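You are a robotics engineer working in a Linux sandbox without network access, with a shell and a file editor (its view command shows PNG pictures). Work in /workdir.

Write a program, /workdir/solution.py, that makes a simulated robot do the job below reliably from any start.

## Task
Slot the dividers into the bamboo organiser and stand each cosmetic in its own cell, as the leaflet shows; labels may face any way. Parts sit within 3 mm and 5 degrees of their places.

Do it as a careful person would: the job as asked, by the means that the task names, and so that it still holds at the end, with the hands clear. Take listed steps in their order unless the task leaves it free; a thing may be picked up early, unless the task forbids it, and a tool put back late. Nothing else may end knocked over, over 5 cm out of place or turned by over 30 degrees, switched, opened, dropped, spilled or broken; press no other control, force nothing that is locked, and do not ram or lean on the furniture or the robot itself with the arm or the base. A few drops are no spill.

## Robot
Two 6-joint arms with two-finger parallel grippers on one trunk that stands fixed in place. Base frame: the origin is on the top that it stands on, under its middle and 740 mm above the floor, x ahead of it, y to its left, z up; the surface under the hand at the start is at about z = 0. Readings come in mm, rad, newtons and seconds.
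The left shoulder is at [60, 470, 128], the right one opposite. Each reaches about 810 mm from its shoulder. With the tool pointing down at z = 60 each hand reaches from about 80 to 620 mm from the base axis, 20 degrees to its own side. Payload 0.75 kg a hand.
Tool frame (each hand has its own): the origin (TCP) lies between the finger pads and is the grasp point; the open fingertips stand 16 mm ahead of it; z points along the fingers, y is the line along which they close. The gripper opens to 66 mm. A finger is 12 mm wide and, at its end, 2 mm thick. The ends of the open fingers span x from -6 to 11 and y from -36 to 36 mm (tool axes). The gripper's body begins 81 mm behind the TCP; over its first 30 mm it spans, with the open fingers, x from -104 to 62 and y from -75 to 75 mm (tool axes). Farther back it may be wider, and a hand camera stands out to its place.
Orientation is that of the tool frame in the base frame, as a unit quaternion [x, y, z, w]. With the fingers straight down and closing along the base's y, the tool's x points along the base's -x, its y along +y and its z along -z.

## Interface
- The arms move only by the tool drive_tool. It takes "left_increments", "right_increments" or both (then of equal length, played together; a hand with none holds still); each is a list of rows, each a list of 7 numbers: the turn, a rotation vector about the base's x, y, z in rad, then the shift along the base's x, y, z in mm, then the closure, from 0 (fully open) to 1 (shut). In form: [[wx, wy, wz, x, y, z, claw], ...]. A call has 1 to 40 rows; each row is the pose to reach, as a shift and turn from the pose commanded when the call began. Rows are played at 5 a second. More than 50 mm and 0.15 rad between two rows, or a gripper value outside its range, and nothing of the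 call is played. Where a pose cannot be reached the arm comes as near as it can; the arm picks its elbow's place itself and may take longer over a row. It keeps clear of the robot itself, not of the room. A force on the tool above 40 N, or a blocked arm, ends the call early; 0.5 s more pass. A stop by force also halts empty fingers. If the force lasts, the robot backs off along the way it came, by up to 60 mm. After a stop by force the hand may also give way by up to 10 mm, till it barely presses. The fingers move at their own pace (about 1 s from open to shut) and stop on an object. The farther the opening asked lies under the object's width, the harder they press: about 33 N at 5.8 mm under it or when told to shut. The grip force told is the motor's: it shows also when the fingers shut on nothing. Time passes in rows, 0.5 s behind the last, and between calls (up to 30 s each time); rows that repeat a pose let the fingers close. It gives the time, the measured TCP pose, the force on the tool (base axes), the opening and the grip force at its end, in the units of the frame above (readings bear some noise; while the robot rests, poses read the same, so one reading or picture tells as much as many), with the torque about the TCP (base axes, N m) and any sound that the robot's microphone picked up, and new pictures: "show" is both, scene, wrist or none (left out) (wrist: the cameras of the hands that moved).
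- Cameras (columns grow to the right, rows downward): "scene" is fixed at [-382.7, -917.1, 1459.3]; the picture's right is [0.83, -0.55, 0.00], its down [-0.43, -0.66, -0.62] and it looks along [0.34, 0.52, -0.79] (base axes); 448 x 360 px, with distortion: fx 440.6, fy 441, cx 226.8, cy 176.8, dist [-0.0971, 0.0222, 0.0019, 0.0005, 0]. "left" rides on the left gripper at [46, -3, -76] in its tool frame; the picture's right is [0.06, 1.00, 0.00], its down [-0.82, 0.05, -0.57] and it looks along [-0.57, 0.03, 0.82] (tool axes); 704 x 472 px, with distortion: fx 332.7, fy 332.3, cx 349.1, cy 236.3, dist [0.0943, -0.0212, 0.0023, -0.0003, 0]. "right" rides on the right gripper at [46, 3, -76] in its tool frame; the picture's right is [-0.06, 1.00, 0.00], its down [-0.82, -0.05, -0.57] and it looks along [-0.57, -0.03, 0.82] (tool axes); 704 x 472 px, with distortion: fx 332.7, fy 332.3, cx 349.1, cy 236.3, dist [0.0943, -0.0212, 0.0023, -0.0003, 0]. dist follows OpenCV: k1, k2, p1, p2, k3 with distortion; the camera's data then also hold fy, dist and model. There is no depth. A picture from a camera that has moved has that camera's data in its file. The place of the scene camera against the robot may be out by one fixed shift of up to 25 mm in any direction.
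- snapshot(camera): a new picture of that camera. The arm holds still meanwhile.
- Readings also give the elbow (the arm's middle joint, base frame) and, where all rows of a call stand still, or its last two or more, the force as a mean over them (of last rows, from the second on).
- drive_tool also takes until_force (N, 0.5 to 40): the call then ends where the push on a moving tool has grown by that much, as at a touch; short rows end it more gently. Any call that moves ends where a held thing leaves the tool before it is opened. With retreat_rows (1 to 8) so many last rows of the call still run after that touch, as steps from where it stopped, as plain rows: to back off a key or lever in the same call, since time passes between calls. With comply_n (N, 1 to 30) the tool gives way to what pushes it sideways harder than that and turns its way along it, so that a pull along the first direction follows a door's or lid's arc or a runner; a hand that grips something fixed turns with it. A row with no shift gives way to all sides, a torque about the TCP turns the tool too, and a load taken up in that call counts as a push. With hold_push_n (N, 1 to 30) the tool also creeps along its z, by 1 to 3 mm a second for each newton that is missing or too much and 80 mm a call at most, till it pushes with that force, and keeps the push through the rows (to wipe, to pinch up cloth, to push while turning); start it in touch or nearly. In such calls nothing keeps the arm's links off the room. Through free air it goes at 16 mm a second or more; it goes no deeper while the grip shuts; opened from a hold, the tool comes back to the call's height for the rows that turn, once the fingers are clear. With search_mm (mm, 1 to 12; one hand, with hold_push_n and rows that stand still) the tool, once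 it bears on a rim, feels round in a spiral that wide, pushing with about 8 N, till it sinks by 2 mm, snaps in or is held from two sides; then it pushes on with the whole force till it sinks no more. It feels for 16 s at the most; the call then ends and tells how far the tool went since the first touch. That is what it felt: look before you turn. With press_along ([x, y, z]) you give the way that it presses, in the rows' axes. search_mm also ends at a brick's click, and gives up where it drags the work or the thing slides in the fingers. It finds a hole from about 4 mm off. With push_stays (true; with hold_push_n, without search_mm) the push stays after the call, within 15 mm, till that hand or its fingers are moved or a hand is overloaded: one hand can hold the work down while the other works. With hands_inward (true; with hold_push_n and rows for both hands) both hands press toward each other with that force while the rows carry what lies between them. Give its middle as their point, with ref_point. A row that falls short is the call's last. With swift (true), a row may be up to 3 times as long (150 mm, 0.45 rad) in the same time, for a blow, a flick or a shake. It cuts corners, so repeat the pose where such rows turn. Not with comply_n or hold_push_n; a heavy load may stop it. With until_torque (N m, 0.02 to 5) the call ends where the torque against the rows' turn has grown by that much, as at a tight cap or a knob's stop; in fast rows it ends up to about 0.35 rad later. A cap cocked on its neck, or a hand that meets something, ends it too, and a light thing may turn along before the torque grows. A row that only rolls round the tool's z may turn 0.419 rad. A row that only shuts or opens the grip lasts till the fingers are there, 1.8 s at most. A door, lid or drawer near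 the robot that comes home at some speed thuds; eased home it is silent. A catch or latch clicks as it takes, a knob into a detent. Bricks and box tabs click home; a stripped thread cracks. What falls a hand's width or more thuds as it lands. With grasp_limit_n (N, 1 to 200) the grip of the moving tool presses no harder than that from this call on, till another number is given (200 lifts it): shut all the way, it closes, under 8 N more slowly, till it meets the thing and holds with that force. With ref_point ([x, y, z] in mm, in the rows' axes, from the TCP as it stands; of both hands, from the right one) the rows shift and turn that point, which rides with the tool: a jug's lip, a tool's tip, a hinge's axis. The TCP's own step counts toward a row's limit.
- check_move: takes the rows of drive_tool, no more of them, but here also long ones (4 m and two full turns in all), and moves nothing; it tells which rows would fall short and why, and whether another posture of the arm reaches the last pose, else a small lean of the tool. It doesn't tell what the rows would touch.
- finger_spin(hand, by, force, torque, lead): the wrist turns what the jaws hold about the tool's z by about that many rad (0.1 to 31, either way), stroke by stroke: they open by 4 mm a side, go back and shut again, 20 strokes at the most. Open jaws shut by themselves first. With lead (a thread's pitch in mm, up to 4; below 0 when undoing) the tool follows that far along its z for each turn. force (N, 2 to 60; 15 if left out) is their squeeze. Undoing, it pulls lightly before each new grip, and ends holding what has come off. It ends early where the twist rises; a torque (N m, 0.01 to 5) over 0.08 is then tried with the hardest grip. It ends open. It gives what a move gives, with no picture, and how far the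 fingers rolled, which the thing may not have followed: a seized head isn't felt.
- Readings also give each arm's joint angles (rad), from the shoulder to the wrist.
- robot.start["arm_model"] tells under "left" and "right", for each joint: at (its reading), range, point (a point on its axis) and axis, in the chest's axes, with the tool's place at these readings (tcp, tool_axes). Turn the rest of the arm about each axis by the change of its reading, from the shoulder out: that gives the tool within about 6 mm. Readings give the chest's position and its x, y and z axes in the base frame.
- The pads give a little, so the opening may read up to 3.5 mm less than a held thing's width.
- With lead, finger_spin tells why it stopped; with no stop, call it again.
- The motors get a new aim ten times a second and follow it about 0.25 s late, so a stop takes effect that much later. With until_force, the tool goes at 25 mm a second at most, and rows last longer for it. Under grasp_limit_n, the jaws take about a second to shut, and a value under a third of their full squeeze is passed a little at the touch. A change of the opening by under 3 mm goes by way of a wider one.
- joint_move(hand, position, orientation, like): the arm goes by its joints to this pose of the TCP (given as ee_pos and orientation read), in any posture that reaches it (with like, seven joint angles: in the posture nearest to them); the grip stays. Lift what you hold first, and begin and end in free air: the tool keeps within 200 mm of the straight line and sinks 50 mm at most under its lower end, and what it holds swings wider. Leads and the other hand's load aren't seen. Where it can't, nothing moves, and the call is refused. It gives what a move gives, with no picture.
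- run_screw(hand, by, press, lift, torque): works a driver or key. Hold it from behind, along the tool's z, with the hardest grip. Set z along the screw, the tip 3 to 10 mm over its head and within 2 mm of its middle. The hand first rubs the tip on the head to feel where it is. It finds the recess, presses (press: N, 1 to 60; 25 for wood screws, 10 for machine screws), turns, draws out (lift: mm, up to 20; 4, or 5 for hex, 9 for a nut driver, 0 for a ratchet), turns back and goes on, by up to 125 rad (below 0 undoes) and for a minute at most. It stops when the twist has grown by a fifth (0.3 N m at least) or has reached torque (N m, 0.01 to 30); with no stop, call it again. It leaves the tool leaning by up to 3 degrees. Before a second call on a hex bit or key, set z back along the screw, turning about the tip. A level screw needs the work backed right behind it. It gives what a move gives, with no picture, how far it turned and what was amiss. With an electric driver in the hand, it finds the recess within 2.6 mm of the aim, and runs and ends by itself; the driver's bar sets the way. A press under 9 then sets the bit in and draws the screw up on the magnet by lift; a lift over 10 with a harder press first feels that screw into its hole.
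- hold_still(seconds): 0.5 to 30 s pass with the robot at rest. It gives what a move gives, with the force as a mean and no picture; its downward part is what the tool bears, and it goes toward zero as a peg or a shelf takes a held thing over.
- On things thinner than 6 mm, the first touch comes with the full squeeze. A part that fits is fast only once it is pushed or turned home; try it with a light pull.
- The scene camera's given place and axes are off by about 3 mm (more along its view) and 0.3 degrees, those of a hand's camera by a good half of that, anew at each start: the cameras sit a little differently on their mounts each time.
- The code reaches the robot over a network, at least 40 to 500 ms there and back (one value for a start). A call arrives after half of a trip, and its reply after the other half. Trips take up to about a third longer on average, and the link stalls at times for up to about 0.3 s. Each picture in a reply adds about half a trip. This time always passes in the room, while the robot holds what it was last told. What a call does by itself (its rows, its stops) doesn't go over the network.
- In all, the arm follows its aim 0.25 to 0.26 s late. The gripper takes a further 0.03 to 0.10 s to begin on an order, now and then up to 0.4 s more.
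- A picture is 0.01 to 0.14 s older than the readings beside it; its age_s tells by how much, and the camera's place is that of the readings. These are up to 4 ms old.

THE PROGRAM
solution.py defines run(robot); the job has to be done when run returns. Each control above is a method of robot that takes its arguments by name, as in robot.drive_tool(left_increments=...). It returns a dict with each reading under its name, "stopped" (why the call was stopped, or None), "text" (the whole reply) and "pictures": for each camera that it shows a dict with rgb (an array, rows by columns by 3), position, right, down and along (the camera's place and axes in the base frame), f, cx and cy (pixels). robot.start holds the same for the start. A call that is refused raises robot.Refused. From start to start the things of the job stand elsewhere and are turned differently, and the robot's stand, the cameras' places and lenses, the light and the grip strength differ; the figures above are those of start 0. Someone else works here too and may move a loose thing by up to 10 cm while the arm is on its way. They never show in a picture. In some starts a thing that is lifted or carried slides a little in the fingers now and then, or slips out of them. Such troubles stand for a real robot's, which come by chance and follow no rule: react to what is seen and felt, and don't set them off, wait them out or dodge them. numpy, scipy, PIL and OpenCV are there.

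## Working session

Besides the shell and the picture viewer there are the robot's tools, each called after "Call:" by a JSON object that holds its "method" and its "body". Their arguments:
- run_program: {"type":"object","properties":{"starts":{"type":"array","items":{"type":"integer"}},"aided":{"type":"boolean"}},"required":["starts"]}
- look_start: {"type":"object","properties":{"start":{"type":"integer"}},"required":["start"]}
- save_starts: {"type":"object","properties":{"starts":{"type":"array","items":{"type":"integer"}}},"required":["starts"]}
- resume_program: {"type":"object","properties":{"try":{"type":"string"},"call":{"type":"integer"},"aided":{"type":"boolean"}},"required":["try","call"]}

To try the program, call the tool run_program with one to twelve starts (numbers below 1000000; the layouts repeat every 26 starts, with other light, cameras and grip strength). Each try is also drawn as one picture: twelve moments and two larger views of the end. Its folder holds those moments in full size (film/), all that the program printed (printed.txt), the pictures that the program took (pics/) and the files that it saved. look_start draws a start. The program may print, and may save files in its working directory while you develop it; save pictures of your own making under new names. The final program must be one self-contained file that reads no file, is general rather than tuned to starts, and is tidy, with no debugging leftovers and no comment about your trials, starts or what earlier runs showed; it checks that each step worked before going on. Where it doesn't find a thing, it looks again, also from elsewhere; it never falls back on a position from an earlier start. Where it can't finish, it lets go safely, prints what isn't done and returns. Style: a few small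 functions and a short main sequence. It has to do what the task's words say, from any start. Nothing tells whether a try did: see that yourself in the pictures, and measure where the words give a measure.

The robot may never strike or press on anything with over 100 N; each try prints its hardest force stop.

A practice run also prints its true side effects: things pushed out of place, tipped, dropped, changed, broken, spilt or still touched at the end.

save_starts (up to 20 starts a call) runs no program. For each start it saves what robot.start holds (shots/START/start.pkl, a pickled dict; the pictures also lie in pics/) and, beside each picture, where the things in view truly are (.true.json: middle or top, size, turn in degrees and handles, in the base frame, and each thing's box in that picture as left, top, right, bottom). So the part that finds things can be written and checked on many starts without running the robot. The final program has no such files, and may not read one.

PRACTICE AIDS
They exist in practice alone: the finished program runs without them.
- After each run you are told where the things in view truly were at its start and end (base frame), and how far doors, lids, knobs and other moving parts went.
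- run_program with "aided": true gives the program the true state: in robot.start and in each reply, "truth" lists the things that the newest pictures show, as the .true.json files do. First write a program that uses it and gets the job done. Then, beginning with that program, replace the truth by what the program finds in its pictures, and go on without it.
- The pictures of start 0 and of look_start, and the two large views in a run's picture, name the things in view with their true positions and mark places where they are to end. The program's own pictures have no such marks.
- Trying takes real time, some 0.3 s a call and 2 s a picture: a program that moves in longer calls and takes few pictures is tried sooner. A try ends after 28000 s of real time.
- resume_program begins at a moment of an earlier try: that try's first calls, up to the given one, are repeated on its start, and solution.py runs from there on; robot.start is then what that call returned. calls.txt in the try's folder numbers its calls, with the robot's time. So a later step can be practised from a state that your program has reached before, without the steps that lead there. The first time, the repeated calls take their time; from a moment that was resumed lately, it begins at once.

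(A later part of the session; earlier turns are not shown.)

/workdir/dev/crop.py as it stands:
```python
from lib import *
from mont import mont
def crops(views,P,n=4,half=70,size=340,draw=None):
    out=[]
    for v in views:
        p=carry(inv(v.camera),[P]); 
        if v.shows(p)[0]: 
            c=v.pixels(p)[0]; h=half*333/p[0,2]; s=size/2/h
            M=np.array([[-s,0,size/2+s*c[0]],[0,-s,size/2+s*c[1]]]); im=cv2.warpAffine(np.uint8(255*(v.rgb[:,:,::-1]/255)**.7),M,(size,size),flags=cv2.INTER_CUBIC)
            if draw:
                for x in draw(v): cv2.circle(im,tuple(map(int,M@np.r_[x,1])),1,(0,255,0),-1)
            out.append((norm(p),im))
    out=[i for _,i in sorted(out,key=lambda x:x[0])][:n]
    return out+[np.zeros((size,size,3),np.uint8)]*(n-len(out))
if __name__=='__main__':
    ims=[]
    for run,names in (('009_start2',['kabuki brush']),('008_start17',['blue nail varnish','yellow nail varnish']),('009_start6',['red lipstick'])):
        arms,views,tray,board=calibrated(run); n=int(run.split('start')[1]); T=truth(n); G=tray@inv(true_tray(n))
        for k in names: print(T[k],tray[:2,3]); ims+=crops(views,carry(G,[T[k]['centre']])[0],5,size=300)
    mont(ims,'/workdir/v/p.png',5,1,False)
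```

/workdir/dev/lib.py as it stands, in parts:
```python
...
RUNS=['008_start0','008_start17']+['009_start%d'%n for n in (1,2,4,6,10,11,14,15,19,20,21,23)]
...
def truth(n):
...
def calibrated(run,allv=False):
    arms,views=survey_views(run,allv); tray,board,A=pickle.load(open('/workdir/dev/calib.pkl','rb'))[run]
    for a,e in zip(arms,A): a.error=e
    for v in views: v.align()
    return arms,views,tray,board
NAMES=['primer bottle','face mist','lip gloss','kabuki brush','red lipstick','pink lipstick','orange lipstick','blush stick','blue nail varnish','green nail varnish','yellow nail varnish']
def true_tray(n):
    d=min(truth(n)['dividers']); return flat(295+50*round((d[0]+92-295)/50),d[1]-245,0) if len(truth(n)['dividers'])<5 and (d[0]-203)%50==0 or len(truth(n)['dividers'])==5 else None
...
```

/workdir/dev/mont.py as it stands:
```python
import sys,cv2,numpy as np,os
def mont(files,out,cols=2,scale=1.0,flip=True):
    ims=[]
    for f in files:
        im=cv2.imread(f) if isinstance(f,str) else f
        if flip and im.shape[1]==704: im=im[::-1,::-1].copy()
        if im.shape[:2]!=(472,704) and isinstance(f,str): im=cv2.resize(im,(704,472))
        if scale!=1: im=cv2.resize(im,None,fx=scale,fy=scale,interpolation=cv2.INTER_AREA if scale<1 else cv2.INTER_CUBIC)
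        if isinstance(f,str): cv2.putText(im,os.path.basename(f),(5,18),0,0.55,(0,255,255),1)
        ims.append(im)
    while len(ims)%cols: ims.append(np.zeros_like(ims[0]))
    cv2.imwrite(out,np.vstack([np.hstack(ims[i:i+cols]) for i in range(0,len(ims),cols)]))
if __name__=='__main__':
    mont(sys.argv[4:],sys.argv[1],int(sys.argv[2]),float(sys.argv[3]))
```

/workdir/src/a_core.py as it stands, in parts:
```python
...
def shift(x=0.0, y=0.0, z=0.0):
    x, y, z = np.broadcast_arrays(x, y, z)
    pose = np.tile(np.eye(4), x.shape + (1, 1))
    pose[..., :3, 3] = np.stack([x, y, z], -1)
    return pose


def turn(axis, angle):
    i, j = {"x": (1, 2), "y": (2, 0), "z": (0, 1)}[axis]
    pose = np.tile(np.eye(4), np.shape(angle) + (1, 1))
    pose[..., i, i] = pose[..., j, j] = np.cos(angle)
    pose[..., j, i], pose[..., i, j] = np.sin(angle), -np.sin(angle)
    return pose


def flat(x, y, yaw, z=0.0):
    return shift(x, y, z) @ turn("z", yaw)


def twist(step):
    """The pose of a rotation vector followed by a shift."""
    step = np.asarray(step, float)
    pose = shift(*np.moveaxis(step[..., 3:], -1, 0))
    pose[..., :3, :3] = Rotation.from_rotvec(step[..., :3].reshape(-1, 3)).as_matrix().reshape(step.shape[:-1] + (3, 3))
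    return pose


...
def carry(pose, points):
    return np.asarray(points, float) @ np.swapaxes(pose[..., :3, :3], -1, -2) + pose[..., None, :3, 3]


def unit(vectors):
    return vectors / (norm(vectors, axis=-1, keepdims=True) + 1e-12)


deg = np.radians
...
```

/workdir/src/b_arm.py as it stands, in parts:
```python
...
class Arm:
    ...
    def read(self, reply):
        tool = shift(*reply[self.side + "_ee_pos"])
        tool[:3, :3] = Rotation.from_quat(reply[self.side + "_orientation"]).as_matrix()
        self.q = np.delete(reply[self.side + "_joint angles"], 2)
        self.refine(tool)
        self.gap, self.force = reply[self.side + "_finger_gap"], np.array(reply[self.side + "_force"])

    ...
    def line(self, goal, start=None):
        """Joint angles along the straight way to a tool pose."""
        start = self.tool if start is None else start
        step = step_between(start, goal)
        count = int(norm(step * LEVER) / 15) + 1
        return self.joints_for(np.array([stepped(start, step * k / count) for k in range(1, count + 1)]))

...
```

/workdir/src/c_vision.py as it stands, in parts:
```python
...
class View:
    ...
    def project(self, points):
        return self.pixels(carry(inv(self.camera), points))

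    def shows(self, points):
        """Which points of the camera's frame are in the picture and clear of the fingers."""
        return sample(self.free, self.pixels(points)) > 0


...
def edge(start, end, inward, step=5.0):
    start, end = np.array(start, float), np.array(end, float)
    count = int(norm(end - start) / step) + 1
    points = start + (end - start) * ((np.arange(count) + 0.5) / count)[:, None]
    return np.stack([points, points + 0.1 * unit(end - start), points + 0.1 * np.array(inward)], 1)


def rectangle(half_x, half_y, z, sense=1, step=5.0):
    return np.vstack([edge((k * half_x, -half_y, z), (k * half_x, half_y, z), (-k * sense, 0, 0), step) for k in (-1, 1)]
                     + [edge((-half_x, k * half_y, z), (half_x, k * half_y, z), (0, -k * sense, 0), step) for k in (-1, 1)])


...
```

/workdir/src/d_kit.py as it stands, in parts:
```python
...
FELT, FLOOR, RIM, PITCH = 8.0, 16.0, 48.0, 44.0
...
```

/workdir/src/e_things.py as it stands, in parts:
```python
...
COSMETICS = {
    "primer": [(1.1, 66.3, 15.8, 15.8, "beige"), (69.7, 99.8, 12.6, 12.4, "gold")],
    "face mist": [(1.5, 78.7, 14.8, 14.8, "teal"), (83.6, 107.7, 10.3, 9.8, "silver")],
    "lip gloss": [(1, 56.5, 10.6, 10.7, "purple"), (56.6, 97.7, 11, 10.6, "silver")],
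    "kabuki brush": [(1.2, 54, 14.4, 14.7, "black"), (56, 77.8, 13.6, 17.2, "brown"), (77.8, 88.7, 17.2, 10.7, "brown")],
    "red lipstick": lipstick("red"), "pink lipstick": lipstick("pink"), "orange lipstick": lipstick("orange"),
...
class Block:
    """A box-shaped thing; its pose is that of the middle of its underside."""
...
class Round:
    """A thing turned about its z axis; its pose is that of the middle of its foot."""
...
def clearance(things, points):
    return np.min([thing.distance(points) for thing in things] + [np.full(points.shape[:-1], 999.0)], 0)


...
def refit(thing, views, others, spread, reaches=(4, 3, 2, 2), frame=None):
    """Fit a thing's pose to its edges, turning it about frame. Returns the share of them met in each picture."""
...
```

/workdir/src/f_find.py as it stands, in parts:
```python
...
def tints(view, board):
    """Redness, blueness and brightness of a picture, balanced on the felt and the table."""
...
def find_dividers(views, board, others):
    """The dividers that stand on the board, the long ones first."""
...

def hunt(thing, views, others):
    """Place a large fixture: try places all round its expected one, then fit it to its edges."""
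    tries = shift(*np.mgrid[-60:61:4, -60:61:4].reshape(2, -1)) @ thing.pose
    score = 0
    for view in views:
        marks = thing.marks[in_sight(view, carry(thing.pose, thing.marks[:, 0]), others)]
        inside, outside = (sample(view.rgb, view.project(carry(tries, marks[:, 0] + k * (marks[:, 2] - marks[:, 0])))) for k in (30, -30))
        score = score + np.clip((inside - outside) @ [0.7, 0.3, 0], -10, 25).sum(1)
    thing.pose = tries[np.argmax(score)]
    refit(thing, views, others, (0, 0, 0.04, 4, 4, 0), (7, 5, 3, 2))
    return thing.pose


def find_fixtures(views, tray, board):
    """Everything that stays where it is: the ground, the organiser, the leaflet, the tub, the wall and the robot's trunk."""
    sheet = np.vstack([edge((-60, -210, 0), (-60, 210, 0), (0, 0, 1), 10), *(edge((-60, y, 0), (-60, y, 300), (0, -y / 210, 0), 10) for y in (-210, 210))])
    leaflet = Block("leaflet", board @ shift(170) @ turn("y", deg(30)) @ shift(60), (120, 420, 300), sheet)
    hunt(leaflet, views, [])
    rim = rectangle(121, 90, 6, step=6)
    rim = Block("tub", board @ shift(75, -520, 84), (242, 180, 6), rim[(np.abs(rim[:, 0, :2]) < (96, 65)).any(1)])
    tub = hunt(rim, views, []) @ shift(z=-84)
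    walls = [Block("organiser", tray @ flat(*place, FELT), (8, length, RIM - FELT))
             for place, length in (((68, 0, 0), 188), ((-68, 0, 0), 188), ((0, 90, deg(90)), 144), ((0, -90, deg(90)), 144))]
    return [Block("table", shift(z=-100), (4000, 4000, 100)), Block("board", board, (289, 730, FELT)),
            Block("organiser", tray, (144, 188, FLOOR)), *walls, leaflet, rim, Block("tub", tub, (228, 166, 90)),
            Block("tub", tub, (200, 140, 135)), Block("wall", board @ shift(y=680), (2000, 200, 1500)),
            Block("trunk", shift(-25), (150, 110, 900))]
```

View /workdir/v/p.png

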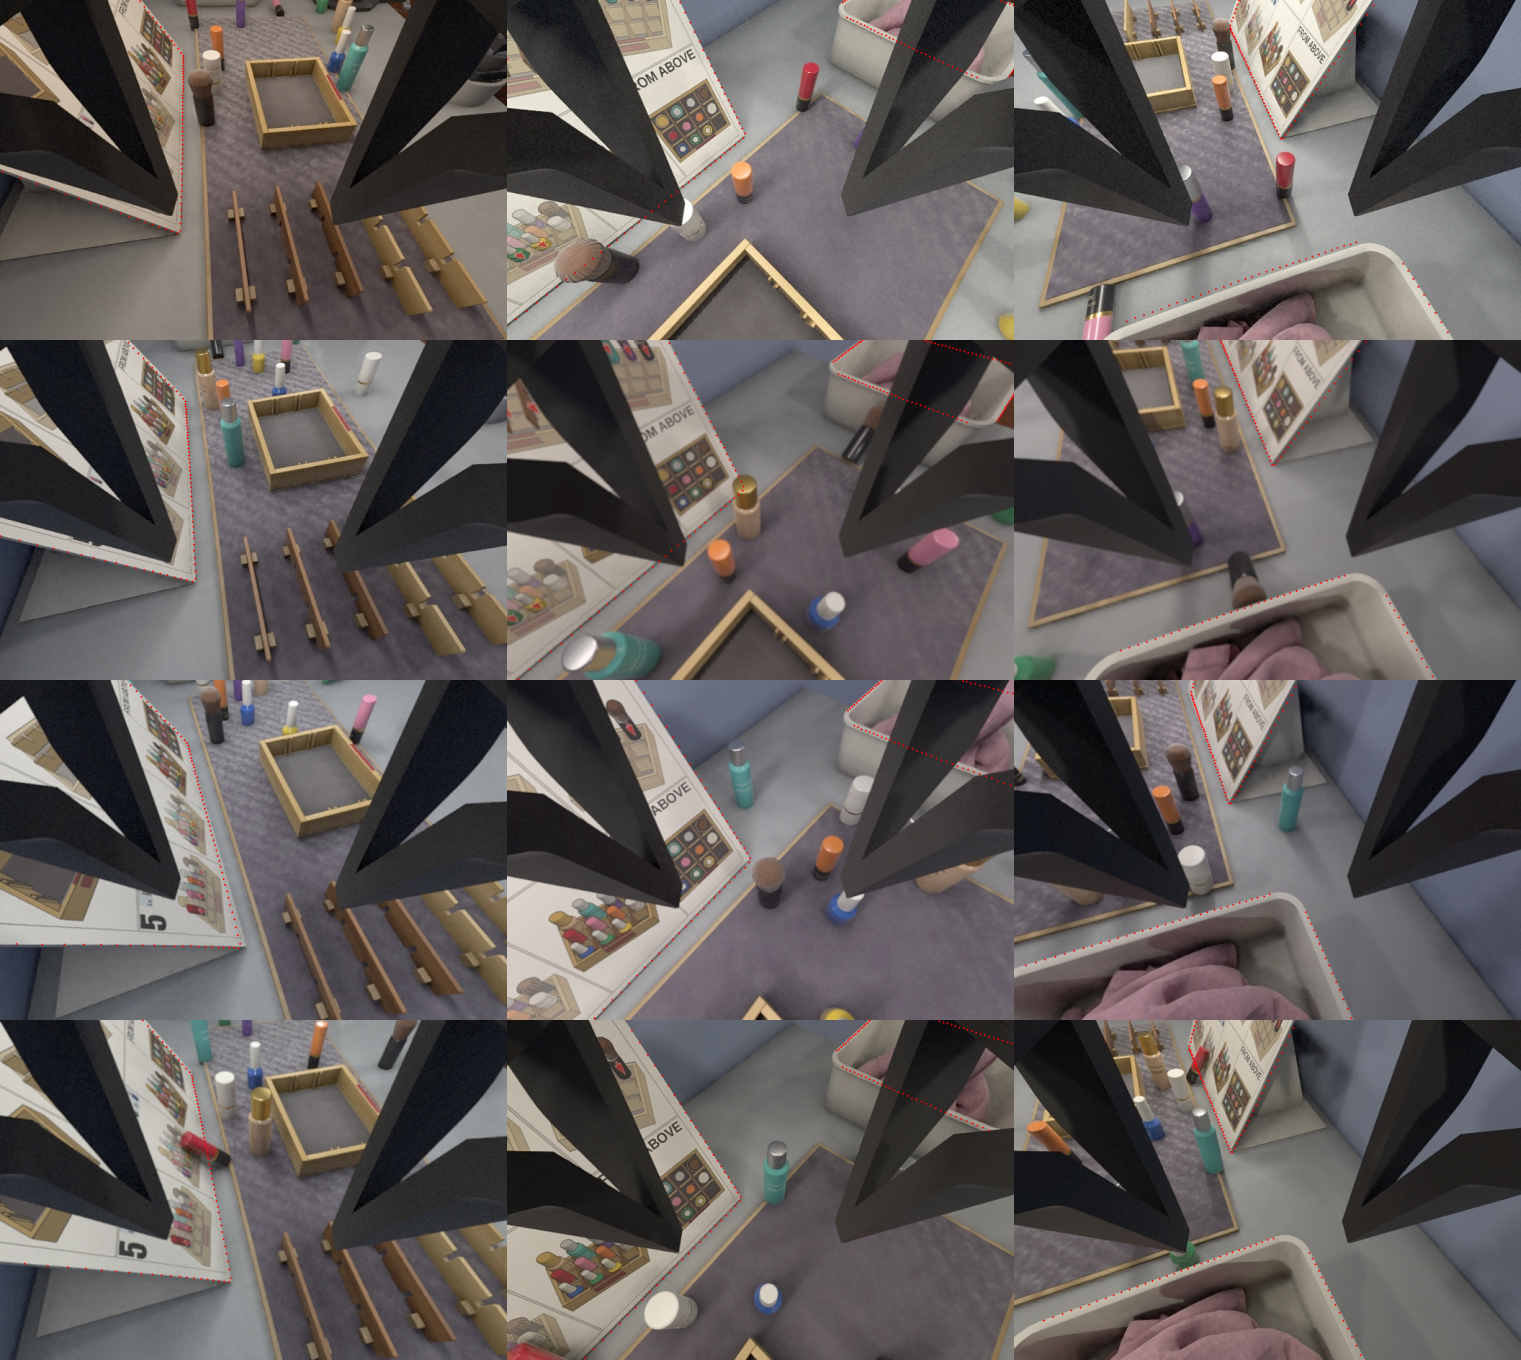

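```bash
cd /workdir && cat > dev/u5.py <<'E'
from lib import *
for run in RUNS:
    arms,views,tray,board=calibrated(run); out=[]
    for w in (210,):
        sheet = np.vstack([edge((-60, -w, 0), (-60, w, 0), (0, 0, 1), 10), *(edge((-60, y, 0), (-60, y, 300), (0, -y / w, 0), 10) for y in (-w, w))])
        L = Block("leaflet", board @ shift(174,0) @ turn("y", deg(30)) @ shift(60), (120, 2*w, 300), sheet)
        sh=refit(L,views,[],(0,0.03,0.01,4,4,2),(7,5,3,2),frame=board@shift(174)); p=inv(board)@L.pose@shift(-60)
        out.append(np.r_[p[:3,3],np.degrees(np.arcsin(p[0,2])),np.degrees(p[0,1]),sh.mean()].round(1))
    rim = np.vstack([rectangle(121, 90, 6, step=6),rectangle(114, 83, 6,-1, step=6)])
    R = Block("tub", board @ shift(75, -520, 84), (242, 180, 6), rim[(np.abs(rim[:, 0, :2]) < (96, 65)).any(1)])
    sh=refit(R,views,[],(0,0,0.01,4,4,2),(5,3,2)); p=inv(board)@R.pose
    print(run,*out,np.r_[p[:3,3],np.degrees(p[0,1]),sh.mean()].round(1))
E
cd dev && python u5.py; cat > u6.py <<'E'
from lib import *
from crop import *
arms,views,tray,board=calibrated('009_start15')
def dr(v):
    a=np.linspace(0,6.28,40); return v.project(np.vstack([np.c_[50*np.cos(a),50*np.sin(a),0*a+z] for z in (0,50)]))
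ims=crops(views,(40,0,30),4,130,380,dr)
mont(ims,'/workdir/v/p.png',4,1,False)
E
python u6.py
```

```text
008_start0 [170.1   1.3   5.8  30.2  -1.1   0.9] [  74.5 -519.5   84.5   -0.     0.6]
008_start17 [173.7  -0.1   5.7  30.1   0.    0.9] [  73.9 -518.9   85.4   -0.2    0.5]
009_start1 [173.6  -0.1   5.6  30.1  -0.    0.7] [  74.6 -519.    84.2   -0.     0.7]
009_start2 [173.7  -0.3   5.8  29.9   0.    0.8] [  74.  -521.6   84.6   -0.     0.8]
009_start4 [168.4   3.6   5.7  29.7  -1.4   0.9] [  74.2 -519.3   84.5    0.     0.8]
009_start6 [173.6   0.    5.8  29.9   0.1   0.8] [  74.2 -519.2   84.1    0.     0.8]
009_start10 [170.4   3.    0.6  30.5  -0.5   0.5] [  74.1 -519.1   84.2   -0.     0.7]
009_start11 [173.8  -0.1   5.6  29.8   0.    0.9] [  73.8 -520.5   85.5   -0.8    0.6]
009_start14 [170.6   3.2   5.5  30.5   0.9   0.7] [  74.6 -519.2   84.1   -0.     0.7]
009_start15 [169.6   1.2   5.8  33.2  -0.4   0.6] [  74.2 -519.2   84.3   -0.     0.8]
009_start19 [172.5  -3.6   5.7  29.8   0.2   0.8] [  75.9 -519.1   84.3   -0.     0.5]
009_start20 [171.8   1.4   0.6  32.8   0.7   0.7] [  73.8 -519.1   84.2   -0.1    0.8]
009_start21 [175.2  -2.1   5.9  30.    0.    0.9] [  74.5 -519.3   84.3    0.     0.8]
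009_start23 [173.7  -0.2   5.6  30.    0.    0.9] [  74.3 -519.3   84.3   -0.     0.7]
```

View /workdir/v/p.png

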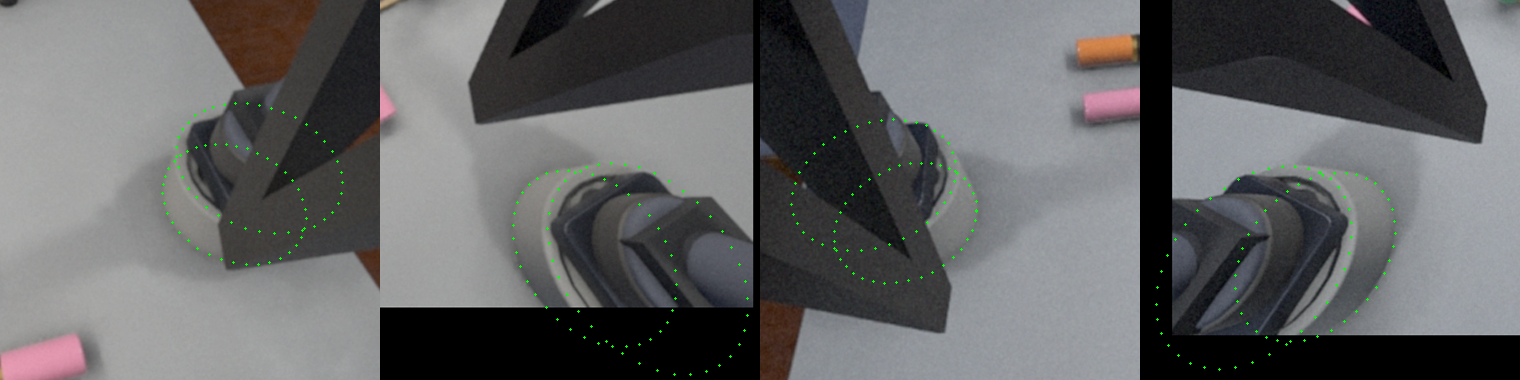

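```bash
cd /workdir && python - <<'E'
s=open('src/f_find.py').read()
s=s[:s.index('def hunt(')]
s+='''def find_fixtures(views, tray, board):
    """What is not to be moved: the ground, the organiser, the leaflet, the tub, the wall and the robot's trunk."""
    sheet = [edge((-60, -210, 0), (-60, 210, 0), (0, 0, 1), 10), *(edge((-60, y, 0), (-60, y, 300), (0, -y / 210, 0), 10) for y in (-210, 210))]
    leaflet = Block("leaflet", board @ shift(172, 0, 5.7) @ turn("y", deg(30)) @ shift(60), (120, 420, 300), np.vstack(sheet))
    lip = np.vstack([rectangle(121, 90, 6, step=6), rectangle(114, 83, 6, -1, step=6)])
    rim = Block("tub", board @ shift(74, -519, 84.3), (242, 180, 6), lip[(np.abs(lip[:, 0, :2]) < (96, 65)).any(1)])
    for thing in leaflet, rim:
        refit(thing, views, [], (0, 0, 0.02, 4, 4, 0), (7, 5, 3, 2))
    tub = rim.pose @ shift(z=-84.3)
    walls = [Block("organiser", tray @ flat(*place, FELT), (8, length, RIM - FELT))
             for place, length in (((68, 0, 0), 188), ((-68, 0, 0), 188), ((0, 90, deg(90)), 144), ((0, -90, deg(90)), 144))]
    return [Block("table", shift(z=-100), (4000, 4000, 100)), Block("board", board, (289, 730, FELT)),
            Block("organiser", tray, (144, 188, FLOOR)), *walls, leaflet, rim, Block("tub", tub, (228, 166, 90)),
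            Block("tub", tub, (200, 140, 135)), Block("wall", board @ shift(y=680), (2000, 200, 1500)),
            Round("trunk", shift(), [(0, 700, 52, 52, None)])]


# Redness, blueness and brightness of each colour, and the spread of the brightness.
COLOURS = {"felt": (0.06, 0.13, 4.6, 0.35), "table": (-0.03, 0.08, 5.1, 0.25), "beige": (0.2, -0.19, 4.75, 0.4),
           "gold": (0.28, -0.68, 4.4, 0.5), "teal": (-0.61, 0.02, 4.55, 0.4), "silver": (0.03, 0.06, 4.8, 0.6),
           "purple": (0.33, 0.69, 4.25, 0.4), "black": (0.05, 0.07, 3.5, 0.3), "brown": (0.27, -0.13, 4.3, 0.4),
           "red": (1.2, 0.2, 4.25, 0.4), "pink": (0.52, 0.24, 5.0, 0.4), "orange": (0.65, -0.52, 4.6, 0.4),
           "white": (0.01, 0.0, 5.3, 0.45), "green": (-0.66, -0.32, 4.4, 0.4), "yellow": (0.15, -0.87, 4.8, 0.4),
           "blue": (-0.33, 0.64, 4.4, 0.4)}


def likeness(tint):
    """For each pixel of a halved picture, how much it looks like each colour rather than like the ground."""
    red, blue, light = np.moveaxis(cv2.resize(cv2.GaussianBlur(tint, (0, 0), 0.8), None, fx=0.5, fy=0.5, interpolation=cv2.INTER_AREA), -1, 0)
    odds = []
    for a, b, level, spread in COLOURS.values():
        strength = float(np.hypot(a, b))
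        fade, hue = ((red - a) * a + (blue - b) * b) / strength, (red * b - blue * a) / strength
        widths = 0.25 * strength + 0.025, 0.08 * strength + 0.035, spread
        odds.append(np.exp(-0.5 * sum((miss / width) ** 2 for miss, width in zip((fade, hue, light - level), widths))) / float(np.prod(widths)))
    odds = np.dstack(odds)
    return np.uint8(255 * odds / (odds + odds[..., :2].sum(2, keepdims=True) + 4))


def pick_out(view, pixels, colour):
    """Likeness to colours at pixels, and whether the picture shows those."""
    column, row = np.moveaxis(np.clip(pixels + 0.5, 0, np.array(view.free.shape[::-1]) - 1).astype(int), -1, 0)
    seen = view.free[row, column]
    return view.likeness[row // 2, column // 2, colour] / np.float32(255), seen


def colour_match(thing, poses, views):
    """How well each pose explains the pictures: the thing's colours within its outline and not beside it."""
    tops, radii, names = zip(*((high, (lower + upper) / 2, colour) for _, high, lower, upper, colour in thing.sections))
    colours, z = np.array([list(COLOURS).index(name) for name in names]), np.linspace(3, thing.height - 3, 12)
    radius = np.array(radii)[np.searchsorted(tops[:-1], z)]
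    offsets, total, count = radius[:, None] * [-1, -0.6, 0.6, 1] + [-4, 0, 0, 4], 0, 0
    for view in views:
        local = inv(view.camera) @ poses
        points, axis = carry(local, z[:, None] * [0, 0, 1]), local[:, None, :3, 2]
        side = np.cross(axis, unit(points))
        met = z - radius * (axis * unit(points)).sum(-1) / (norm(side, axis=-1) + 0.01)
        pixels = view.pixels(points[:, :, None] + unit(side)[:, :, None] * offsets[..., None])
        like, seen = pick_out(view, pixels, colours[np.searchsorted(tops[:-1], met), None])
        total, count = total + ((like * seen) @ [-0.6, 1, 1, -0.6]).sum(1), count + seen[..., 1:3].sum((1, 2))
    return total / (count + 12)


def colour_spots(views, board, fixtures):
    """Places above the table, and how much the pictures agree on each colour there."""
    grid = np.mgrid[20:660:6, -520:400:6, 9:100:8].reshape(3, -1).T.astype(float)
    grid = grid[clearance(fixtures, grid) > 4]
    votes, voters = np.zeros((len(grid), len(COLOURS)), np.float32), np.zeros(len(grid))
    for view in views:
        local = carry(inv(view.camera), grid)
        seen = view.shows(local)
        standing_out = view.likeness - 0.8 * cv2.blur(view.likeness, (41, 41)).astype(np.float32)
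        column, row = (view.pixels(local[seen]) / 2).astype(int).T
        votes[seen] += standing_out[row, column]
        voters += seen
    return grid, votes / (voters[:, None] + 2)


def best_pose(thing, poses, views, rounds=5):
    """The pose that matches the colours best, after some rounds of shaking the best of the given ones."""
    chance, middle = np.random.default_rng(0), shift(z=thing.height / 2)
    for size in 0.7 ** np.arange(rounds + 1):
        scores = colour_match(thing, poses, views)
        best = poses[scores.argmax()]
        shakes = chance.normal(size=(120, 6)) * [0.2, 0.2, 0, 4, 4, 5] * size * (np.arange(120) > 0)[:, None]
        poses = best @ middle @ twist(shakes) @ inv(middle)
    return scores.max(), best


def leaning(pose):
    return np.arccos(np.clip(pose[..., 2, 2], -1, 1))


def pin_down(thing, views, others, reaches=(6, 4, 3, 2)):
    """Fit a cosmetic to its edges; one that is nearly upright on the ground is taken to stand on it."""
    x, y, z = thing.pose[:3, 3]
    ground = 40 - clearance([other for other in others if other.name in GROUND], np.array([[x, y, 40]]))[0]
    if leaning(thing.pose) < deg(14) and abs(z - ground) < 12:
        x, y, _ = (thing.pose @ shift(z=thing.height / 2))[:3, 3]
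        thing.pose = shift(x, y, ground)
        return refit(thing, views, others, (0, 0, 0, 3, 3, 0), reaches)
    return refit(thing, views, others, (0.1, 0.1, 0.1, 3, 3, 3), reaches)


GROUND = "table", "board", "floor"


def find_cosmetic(name, spots, views, others):
    """Look for a cosmetic at the places that have its colour, standing, lying or leaning. Returns None if it is not seen."""
    thing = Round(name, None, COSMETICS[name])
    low, high, *_, colour = thing.sections[name.endswith("lipstick")]
    grid, votes = spots[0], spots[1][:, list(COLOURS).index(colour)].copy()
    attitudes = [turn("z", deg(yaw)) @ turn("y", deg(tilt)) for tilt in (0, 25, 45, 65, 90) for yaw in range(0, 360, 20 if tilt else 360)]
    seats = (np.array(attitudes)[:, None] @ shift(z=-np.linspace(low + 6, high - 6, 4))).reshape(-1, 4, 4)
    found = []
    for _ in range(5):
        spot = grid[votes.argmax()]
        votes[norm(grid - spot, axis=1) < 35] = -np.inf
        near = [view for view in views if view.shows(carry(inv(view.camera), [spot]))[0]]
        found.append(best_pose(thing, shift(*spot) @ seats, near))
    found.sort(key=lambda pair: -pair[0])
    thing.pose = found[0][1]
    shares = pin_down(thing, views, others)
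    thing.dbg = found, shares
    return thing
'''
s=s.replace('Block("organiser", tray, (144, 188, FLOOR))','Block("floor", tray, (144, 188, FLOOR))')
open('src/f_find.py','w').write(s)
E
cat > dev/u7.py <<'E'
from lib import *
import time
KEY=dict(zip(COSMETICS,NAMES)); allr={}
for run in (sys.argv[1:] or RUNS):
    n=int(run.split('start')[1]); arms,views,tray,board=calibrated(run); T=truth(n); G=tray@inv(true_tray(n)); t=time.time()
    for v in views: v.tints=tints(v,board); v.likeness=likeness(v.tints)
    F=find_fixtures(views,tray,board); D=find_dividers(views,board,F[2:]); t1=time.time()
    spots=colour_spots(views,board,F+D); t2=time.time(); line=[]; things=[]
    for name in COSMETICS:
        th=find_cosmetic(name,spots,views,F+D); things.append(th); tr=T.get(KEY[name]); found,sh=th.dbg
        c=carry(inv(G)@th.pose,[(0,0,th.height/2)])[0]
        if tr is None: line.append('%s ?'%name[:4]); continue
        e=norm(c-tr['centre']); other=[s for s,p in found if norm(carry(p,[(0,0,th.height/2)])[0]-carry(th.pose,[(0,0,th.height/2)])[0])>25]
        de=np.degrees(leaning(th.pose))-tr['tilt']
        allr.setdefault(name,[]).append((e,found[0][0],max(other+[0]),sh.mean()))
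        if e>2 or abs(de)>3 or found[0][0]<max(other+[0])+.12 or sh.mean()<.55: line.append('%s e%.1f t%d dt%.0f s%.2f/%.2f sh%.2f;'%(name[:5],e,tr['tilt'],de,found[0][0],max(other+[0]),sh.mean()))
    print(run,'%.1f %.1f %.1f'%(t1-t,t2-t1,time.time()-t2),*line)
    pickle.dump([(t.name,t.pose) for t in things],open(f'/tmp/{run}.found','wb'))
for k,a in allr.items(): a=np.array(a); print(k,np.median(a,0),a.min(0),a.max(0))
E
cd dev && python u7.py
```

```text
008_start0 1.8 0.5 3.2 pink  e6.3 t0 dt0 s0.77/0.40 sh0.56; blush e28.1 t0 dt22 s0.70/0.34 sh0.24; green e0.5 t0 dt0 s0.50/0.43 sh0.80;
008_start17 1.6 0.6 3.3 prime e0.2 t0 dt0 s0.77/0.70 sh0.75; blush e275.0 t0 dt90 s0.77/0.53 sh0.59;
009_start1 1.5 0.5 3.2 prim ? pink  e26.2 t90 dt-1 s0.64/0.60 sh0.63; blush e131.1 t0 dt91 s0.71/0.63 sh0.60; blue  e0.3 t0 dt0 s0.45/0.37 sh0.87; yello e0.4 t0 dt0 s0.45/0.39 sh0.85;
009_start2 1.5 0.7 3.5 face  e13.5 t0 dt2 s0.63/0.21 sh0.57; blush e0.5 t0 dt0 s0.72/0.63 sh0.71;
009_start4 1.5 0.5 3.5 prime e0.5 t0 dt0 s0.82/0.71 sh0.82; face  e0.3 t0 dt0 s0.57/0.47 sh0.78; blush e35.5 t0 dt34 s0.55/0.42 sh0.24; blue  e11.6 t0 dt1 s0.47/0.38 sh0.48;
009_start6 1.6 0.6 3.6 blush e43.8 t0 dt14 s0.49/0.45 sh0.43; green e5.7 t0 dt0 s0.47/0.36 sh0.32;
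009_start10 1.5 0.5 3.4 face  e15.3 t0 dt0 s0.62/0.36 sh0.58; red l e6.5 t0 dt0 s0.62/0.30 sh0.64; blush e87.1 t0 dt70 s0.51/0.51 sh0.43; blue  e0.7 t0 dt0 s0.49/0.41 sh0.81; yello e8.1 t0 dt1 s0.47/0.40 sh0.44;
009_start11 1.4 0.5 3.6 lip g e0.3 t0 dt0 s0.43/0.33 sh0.75; orang e2.5 t0 dt0 s0.58/0.37 sh0.58; blush e378.6 t0 dt90 s0.76/0.63 sh0.57; blue  e418.3 t0 dt102 s0.40/0.38 sh0.21;
009_start14 1.6 0.5 3.2 kabuk e3.1 t0 dt0 s0.77/0.51 sh0.60; red l e0.7 t0 dt0 s0.64/0.57 sh0.88; blush e148.9 t0 dt90 s0.72/0.57 sh0.60; blue  e734.9 t0 dt118 s0.45/0.39 sh0.00; green e33.2 t0 dt99 s0.40/0.35 sh0.26; yello e0.3 t0 dt0 s0.40/0.38 sh0.89;
009_start15 1.5 0.5 3.3 oran ? blush e9.1 t90 dt-18 s0.57/0.33 sh0.42; blue  e0.2 t0 dt0 s0.52/0.41 sh0.88; yello e0.2 t0 dt0 s0.44/0.33 sh0.77;
009_start19 1.3 0.4 3.1 face  e2.5 t0 dt0 s0.59/0.45 sh0.66; blush e45.5 t0 dt3 s0.51/0.43 sh0.45; blue  e28.0 t0 dt74 s0.41/0.31 sh0.32; green e37.9 t0 dt114 s0.49/0.40 sh0.25;
009_start20 1.5 0.5 3.2 pink  e3.3 t90 dt3 s0.73/0.41 sh0.58; blush e5.7 t0 dt1 s0.61/0.54 sh0.59; blue  e732.2 t0 dt122 s0.46/0.44 sh0.03; yello e0.2 t0 dt0 s0.45/0.42 sh0.74;
009_start21 1.6 0.6 3.6 prim ? face ? blue  e0.2 t0 dt0 s0.49/0.38 sh0.89;
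009_start23 1.5 0.7 3.3 prime e358.5 t0 dt93 s0.59/0.46 sh0.28; face  e0.2 t0 dt0 s0.58/0.54 sh0.75; kabuk e11.6 t0 dt2 s0.75/0.40 sh0.48; red l e3.0 t0 dt0 s0.68/0.29 sh0.76; pink  e4.7 t90 dt-6 s0.67/0.62 sh0.54; blush e412.3 t0 dt90 s0.61/0.54 sh0.53; blue  e665.2 t0 dt116 s0.47/0.40 sh0.11; green e305.8 t0 dt34 s0.33/0.29 sh0.28; yello e1.1 t91 dt-3 s0.62/0.43 sh0.64;
primer [0.28 0.81 0.55 0.78] [0.14 0.59 0.31 0.28] [358.51   0.87   0.71   0.85]
face mist [0.31 0.63 0.37 0.78] [0.16 0.55 0.17 0.57] [15.29  0.73  0.54  0.85]
lip gloss [0.34 0.5  0.23 0.76] [0.2  0.42 0.17 0.58] [0.73 0.53 0.33 0.85]
kabuki brush [1.69 0.75 0.41 0.7 ] [0.8  0.56 0.27 0.48] [11.63  0.84  0.51  0.74]
red lipstick [0.43 0.65 0.29 0.83] [0.21 0.6  0.19 0.64] [6.47 0.76 0.57 0.89]
pink lipstick [0.5  0.78 0.43 0.8 ] [0.2  0.64 0.25 0.54] [26.19  0.84  0.62  0.86]
orange lipstick [0.36 0.73 0.36 0.83] [0.21 0.58 0.32 0.58] [2.5  0.79 0.47 0.87]
blush stick [44.62  0.66  0.52  0.55] [0.53 0.49 0.33 0.24] [412.34   0.77   0.63   0.71]
blue nail varnish [0.95 0.48 0.38 0.76] [0.22 0.4  0.31 0.  ] [734.87   0.63   0.44   0.89]
green nail varnish [0.71 0.5  0.34 0.75] [0.21 0.33 0.24 0.25] [305.85   0.76   0.43   0.88]
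yellow nail varnish [0.39 0.53 0.37 0.8 ] [0.21 0.4  0.3  0.44] [8.07 0.62 0.43 0.9 ]
```

```bash
cd /workdir && cat > dev/u8.py <<'E'
from lib import *
from mont import mont
ims=[]
for run,k in (('009_start6',11),('009_start6',13),('009_start19',10),('009_start10',14),('009_start23',10)):
    arms,views,tray,board=calibrated(run); v=views[k]; L=likeness(tints(v,board))
    ims.append(cv2.resize(np.uint8(255*(v.rgb[:,:,::-1]/255)**.7),(352,236),interpolation=cv2.INTER_AREA))
    for c in (('white',)*3,('silver','black','beige'),('blue','green','pink')): ims.append(np.ascontiguousarray(L[...,[list(COLOURS).index(x) for x in c]]))
mont(ims,'/workdir/v/p.png',4,1,False)
E
cd dev && python u8.py
```

```text
(no output)
```

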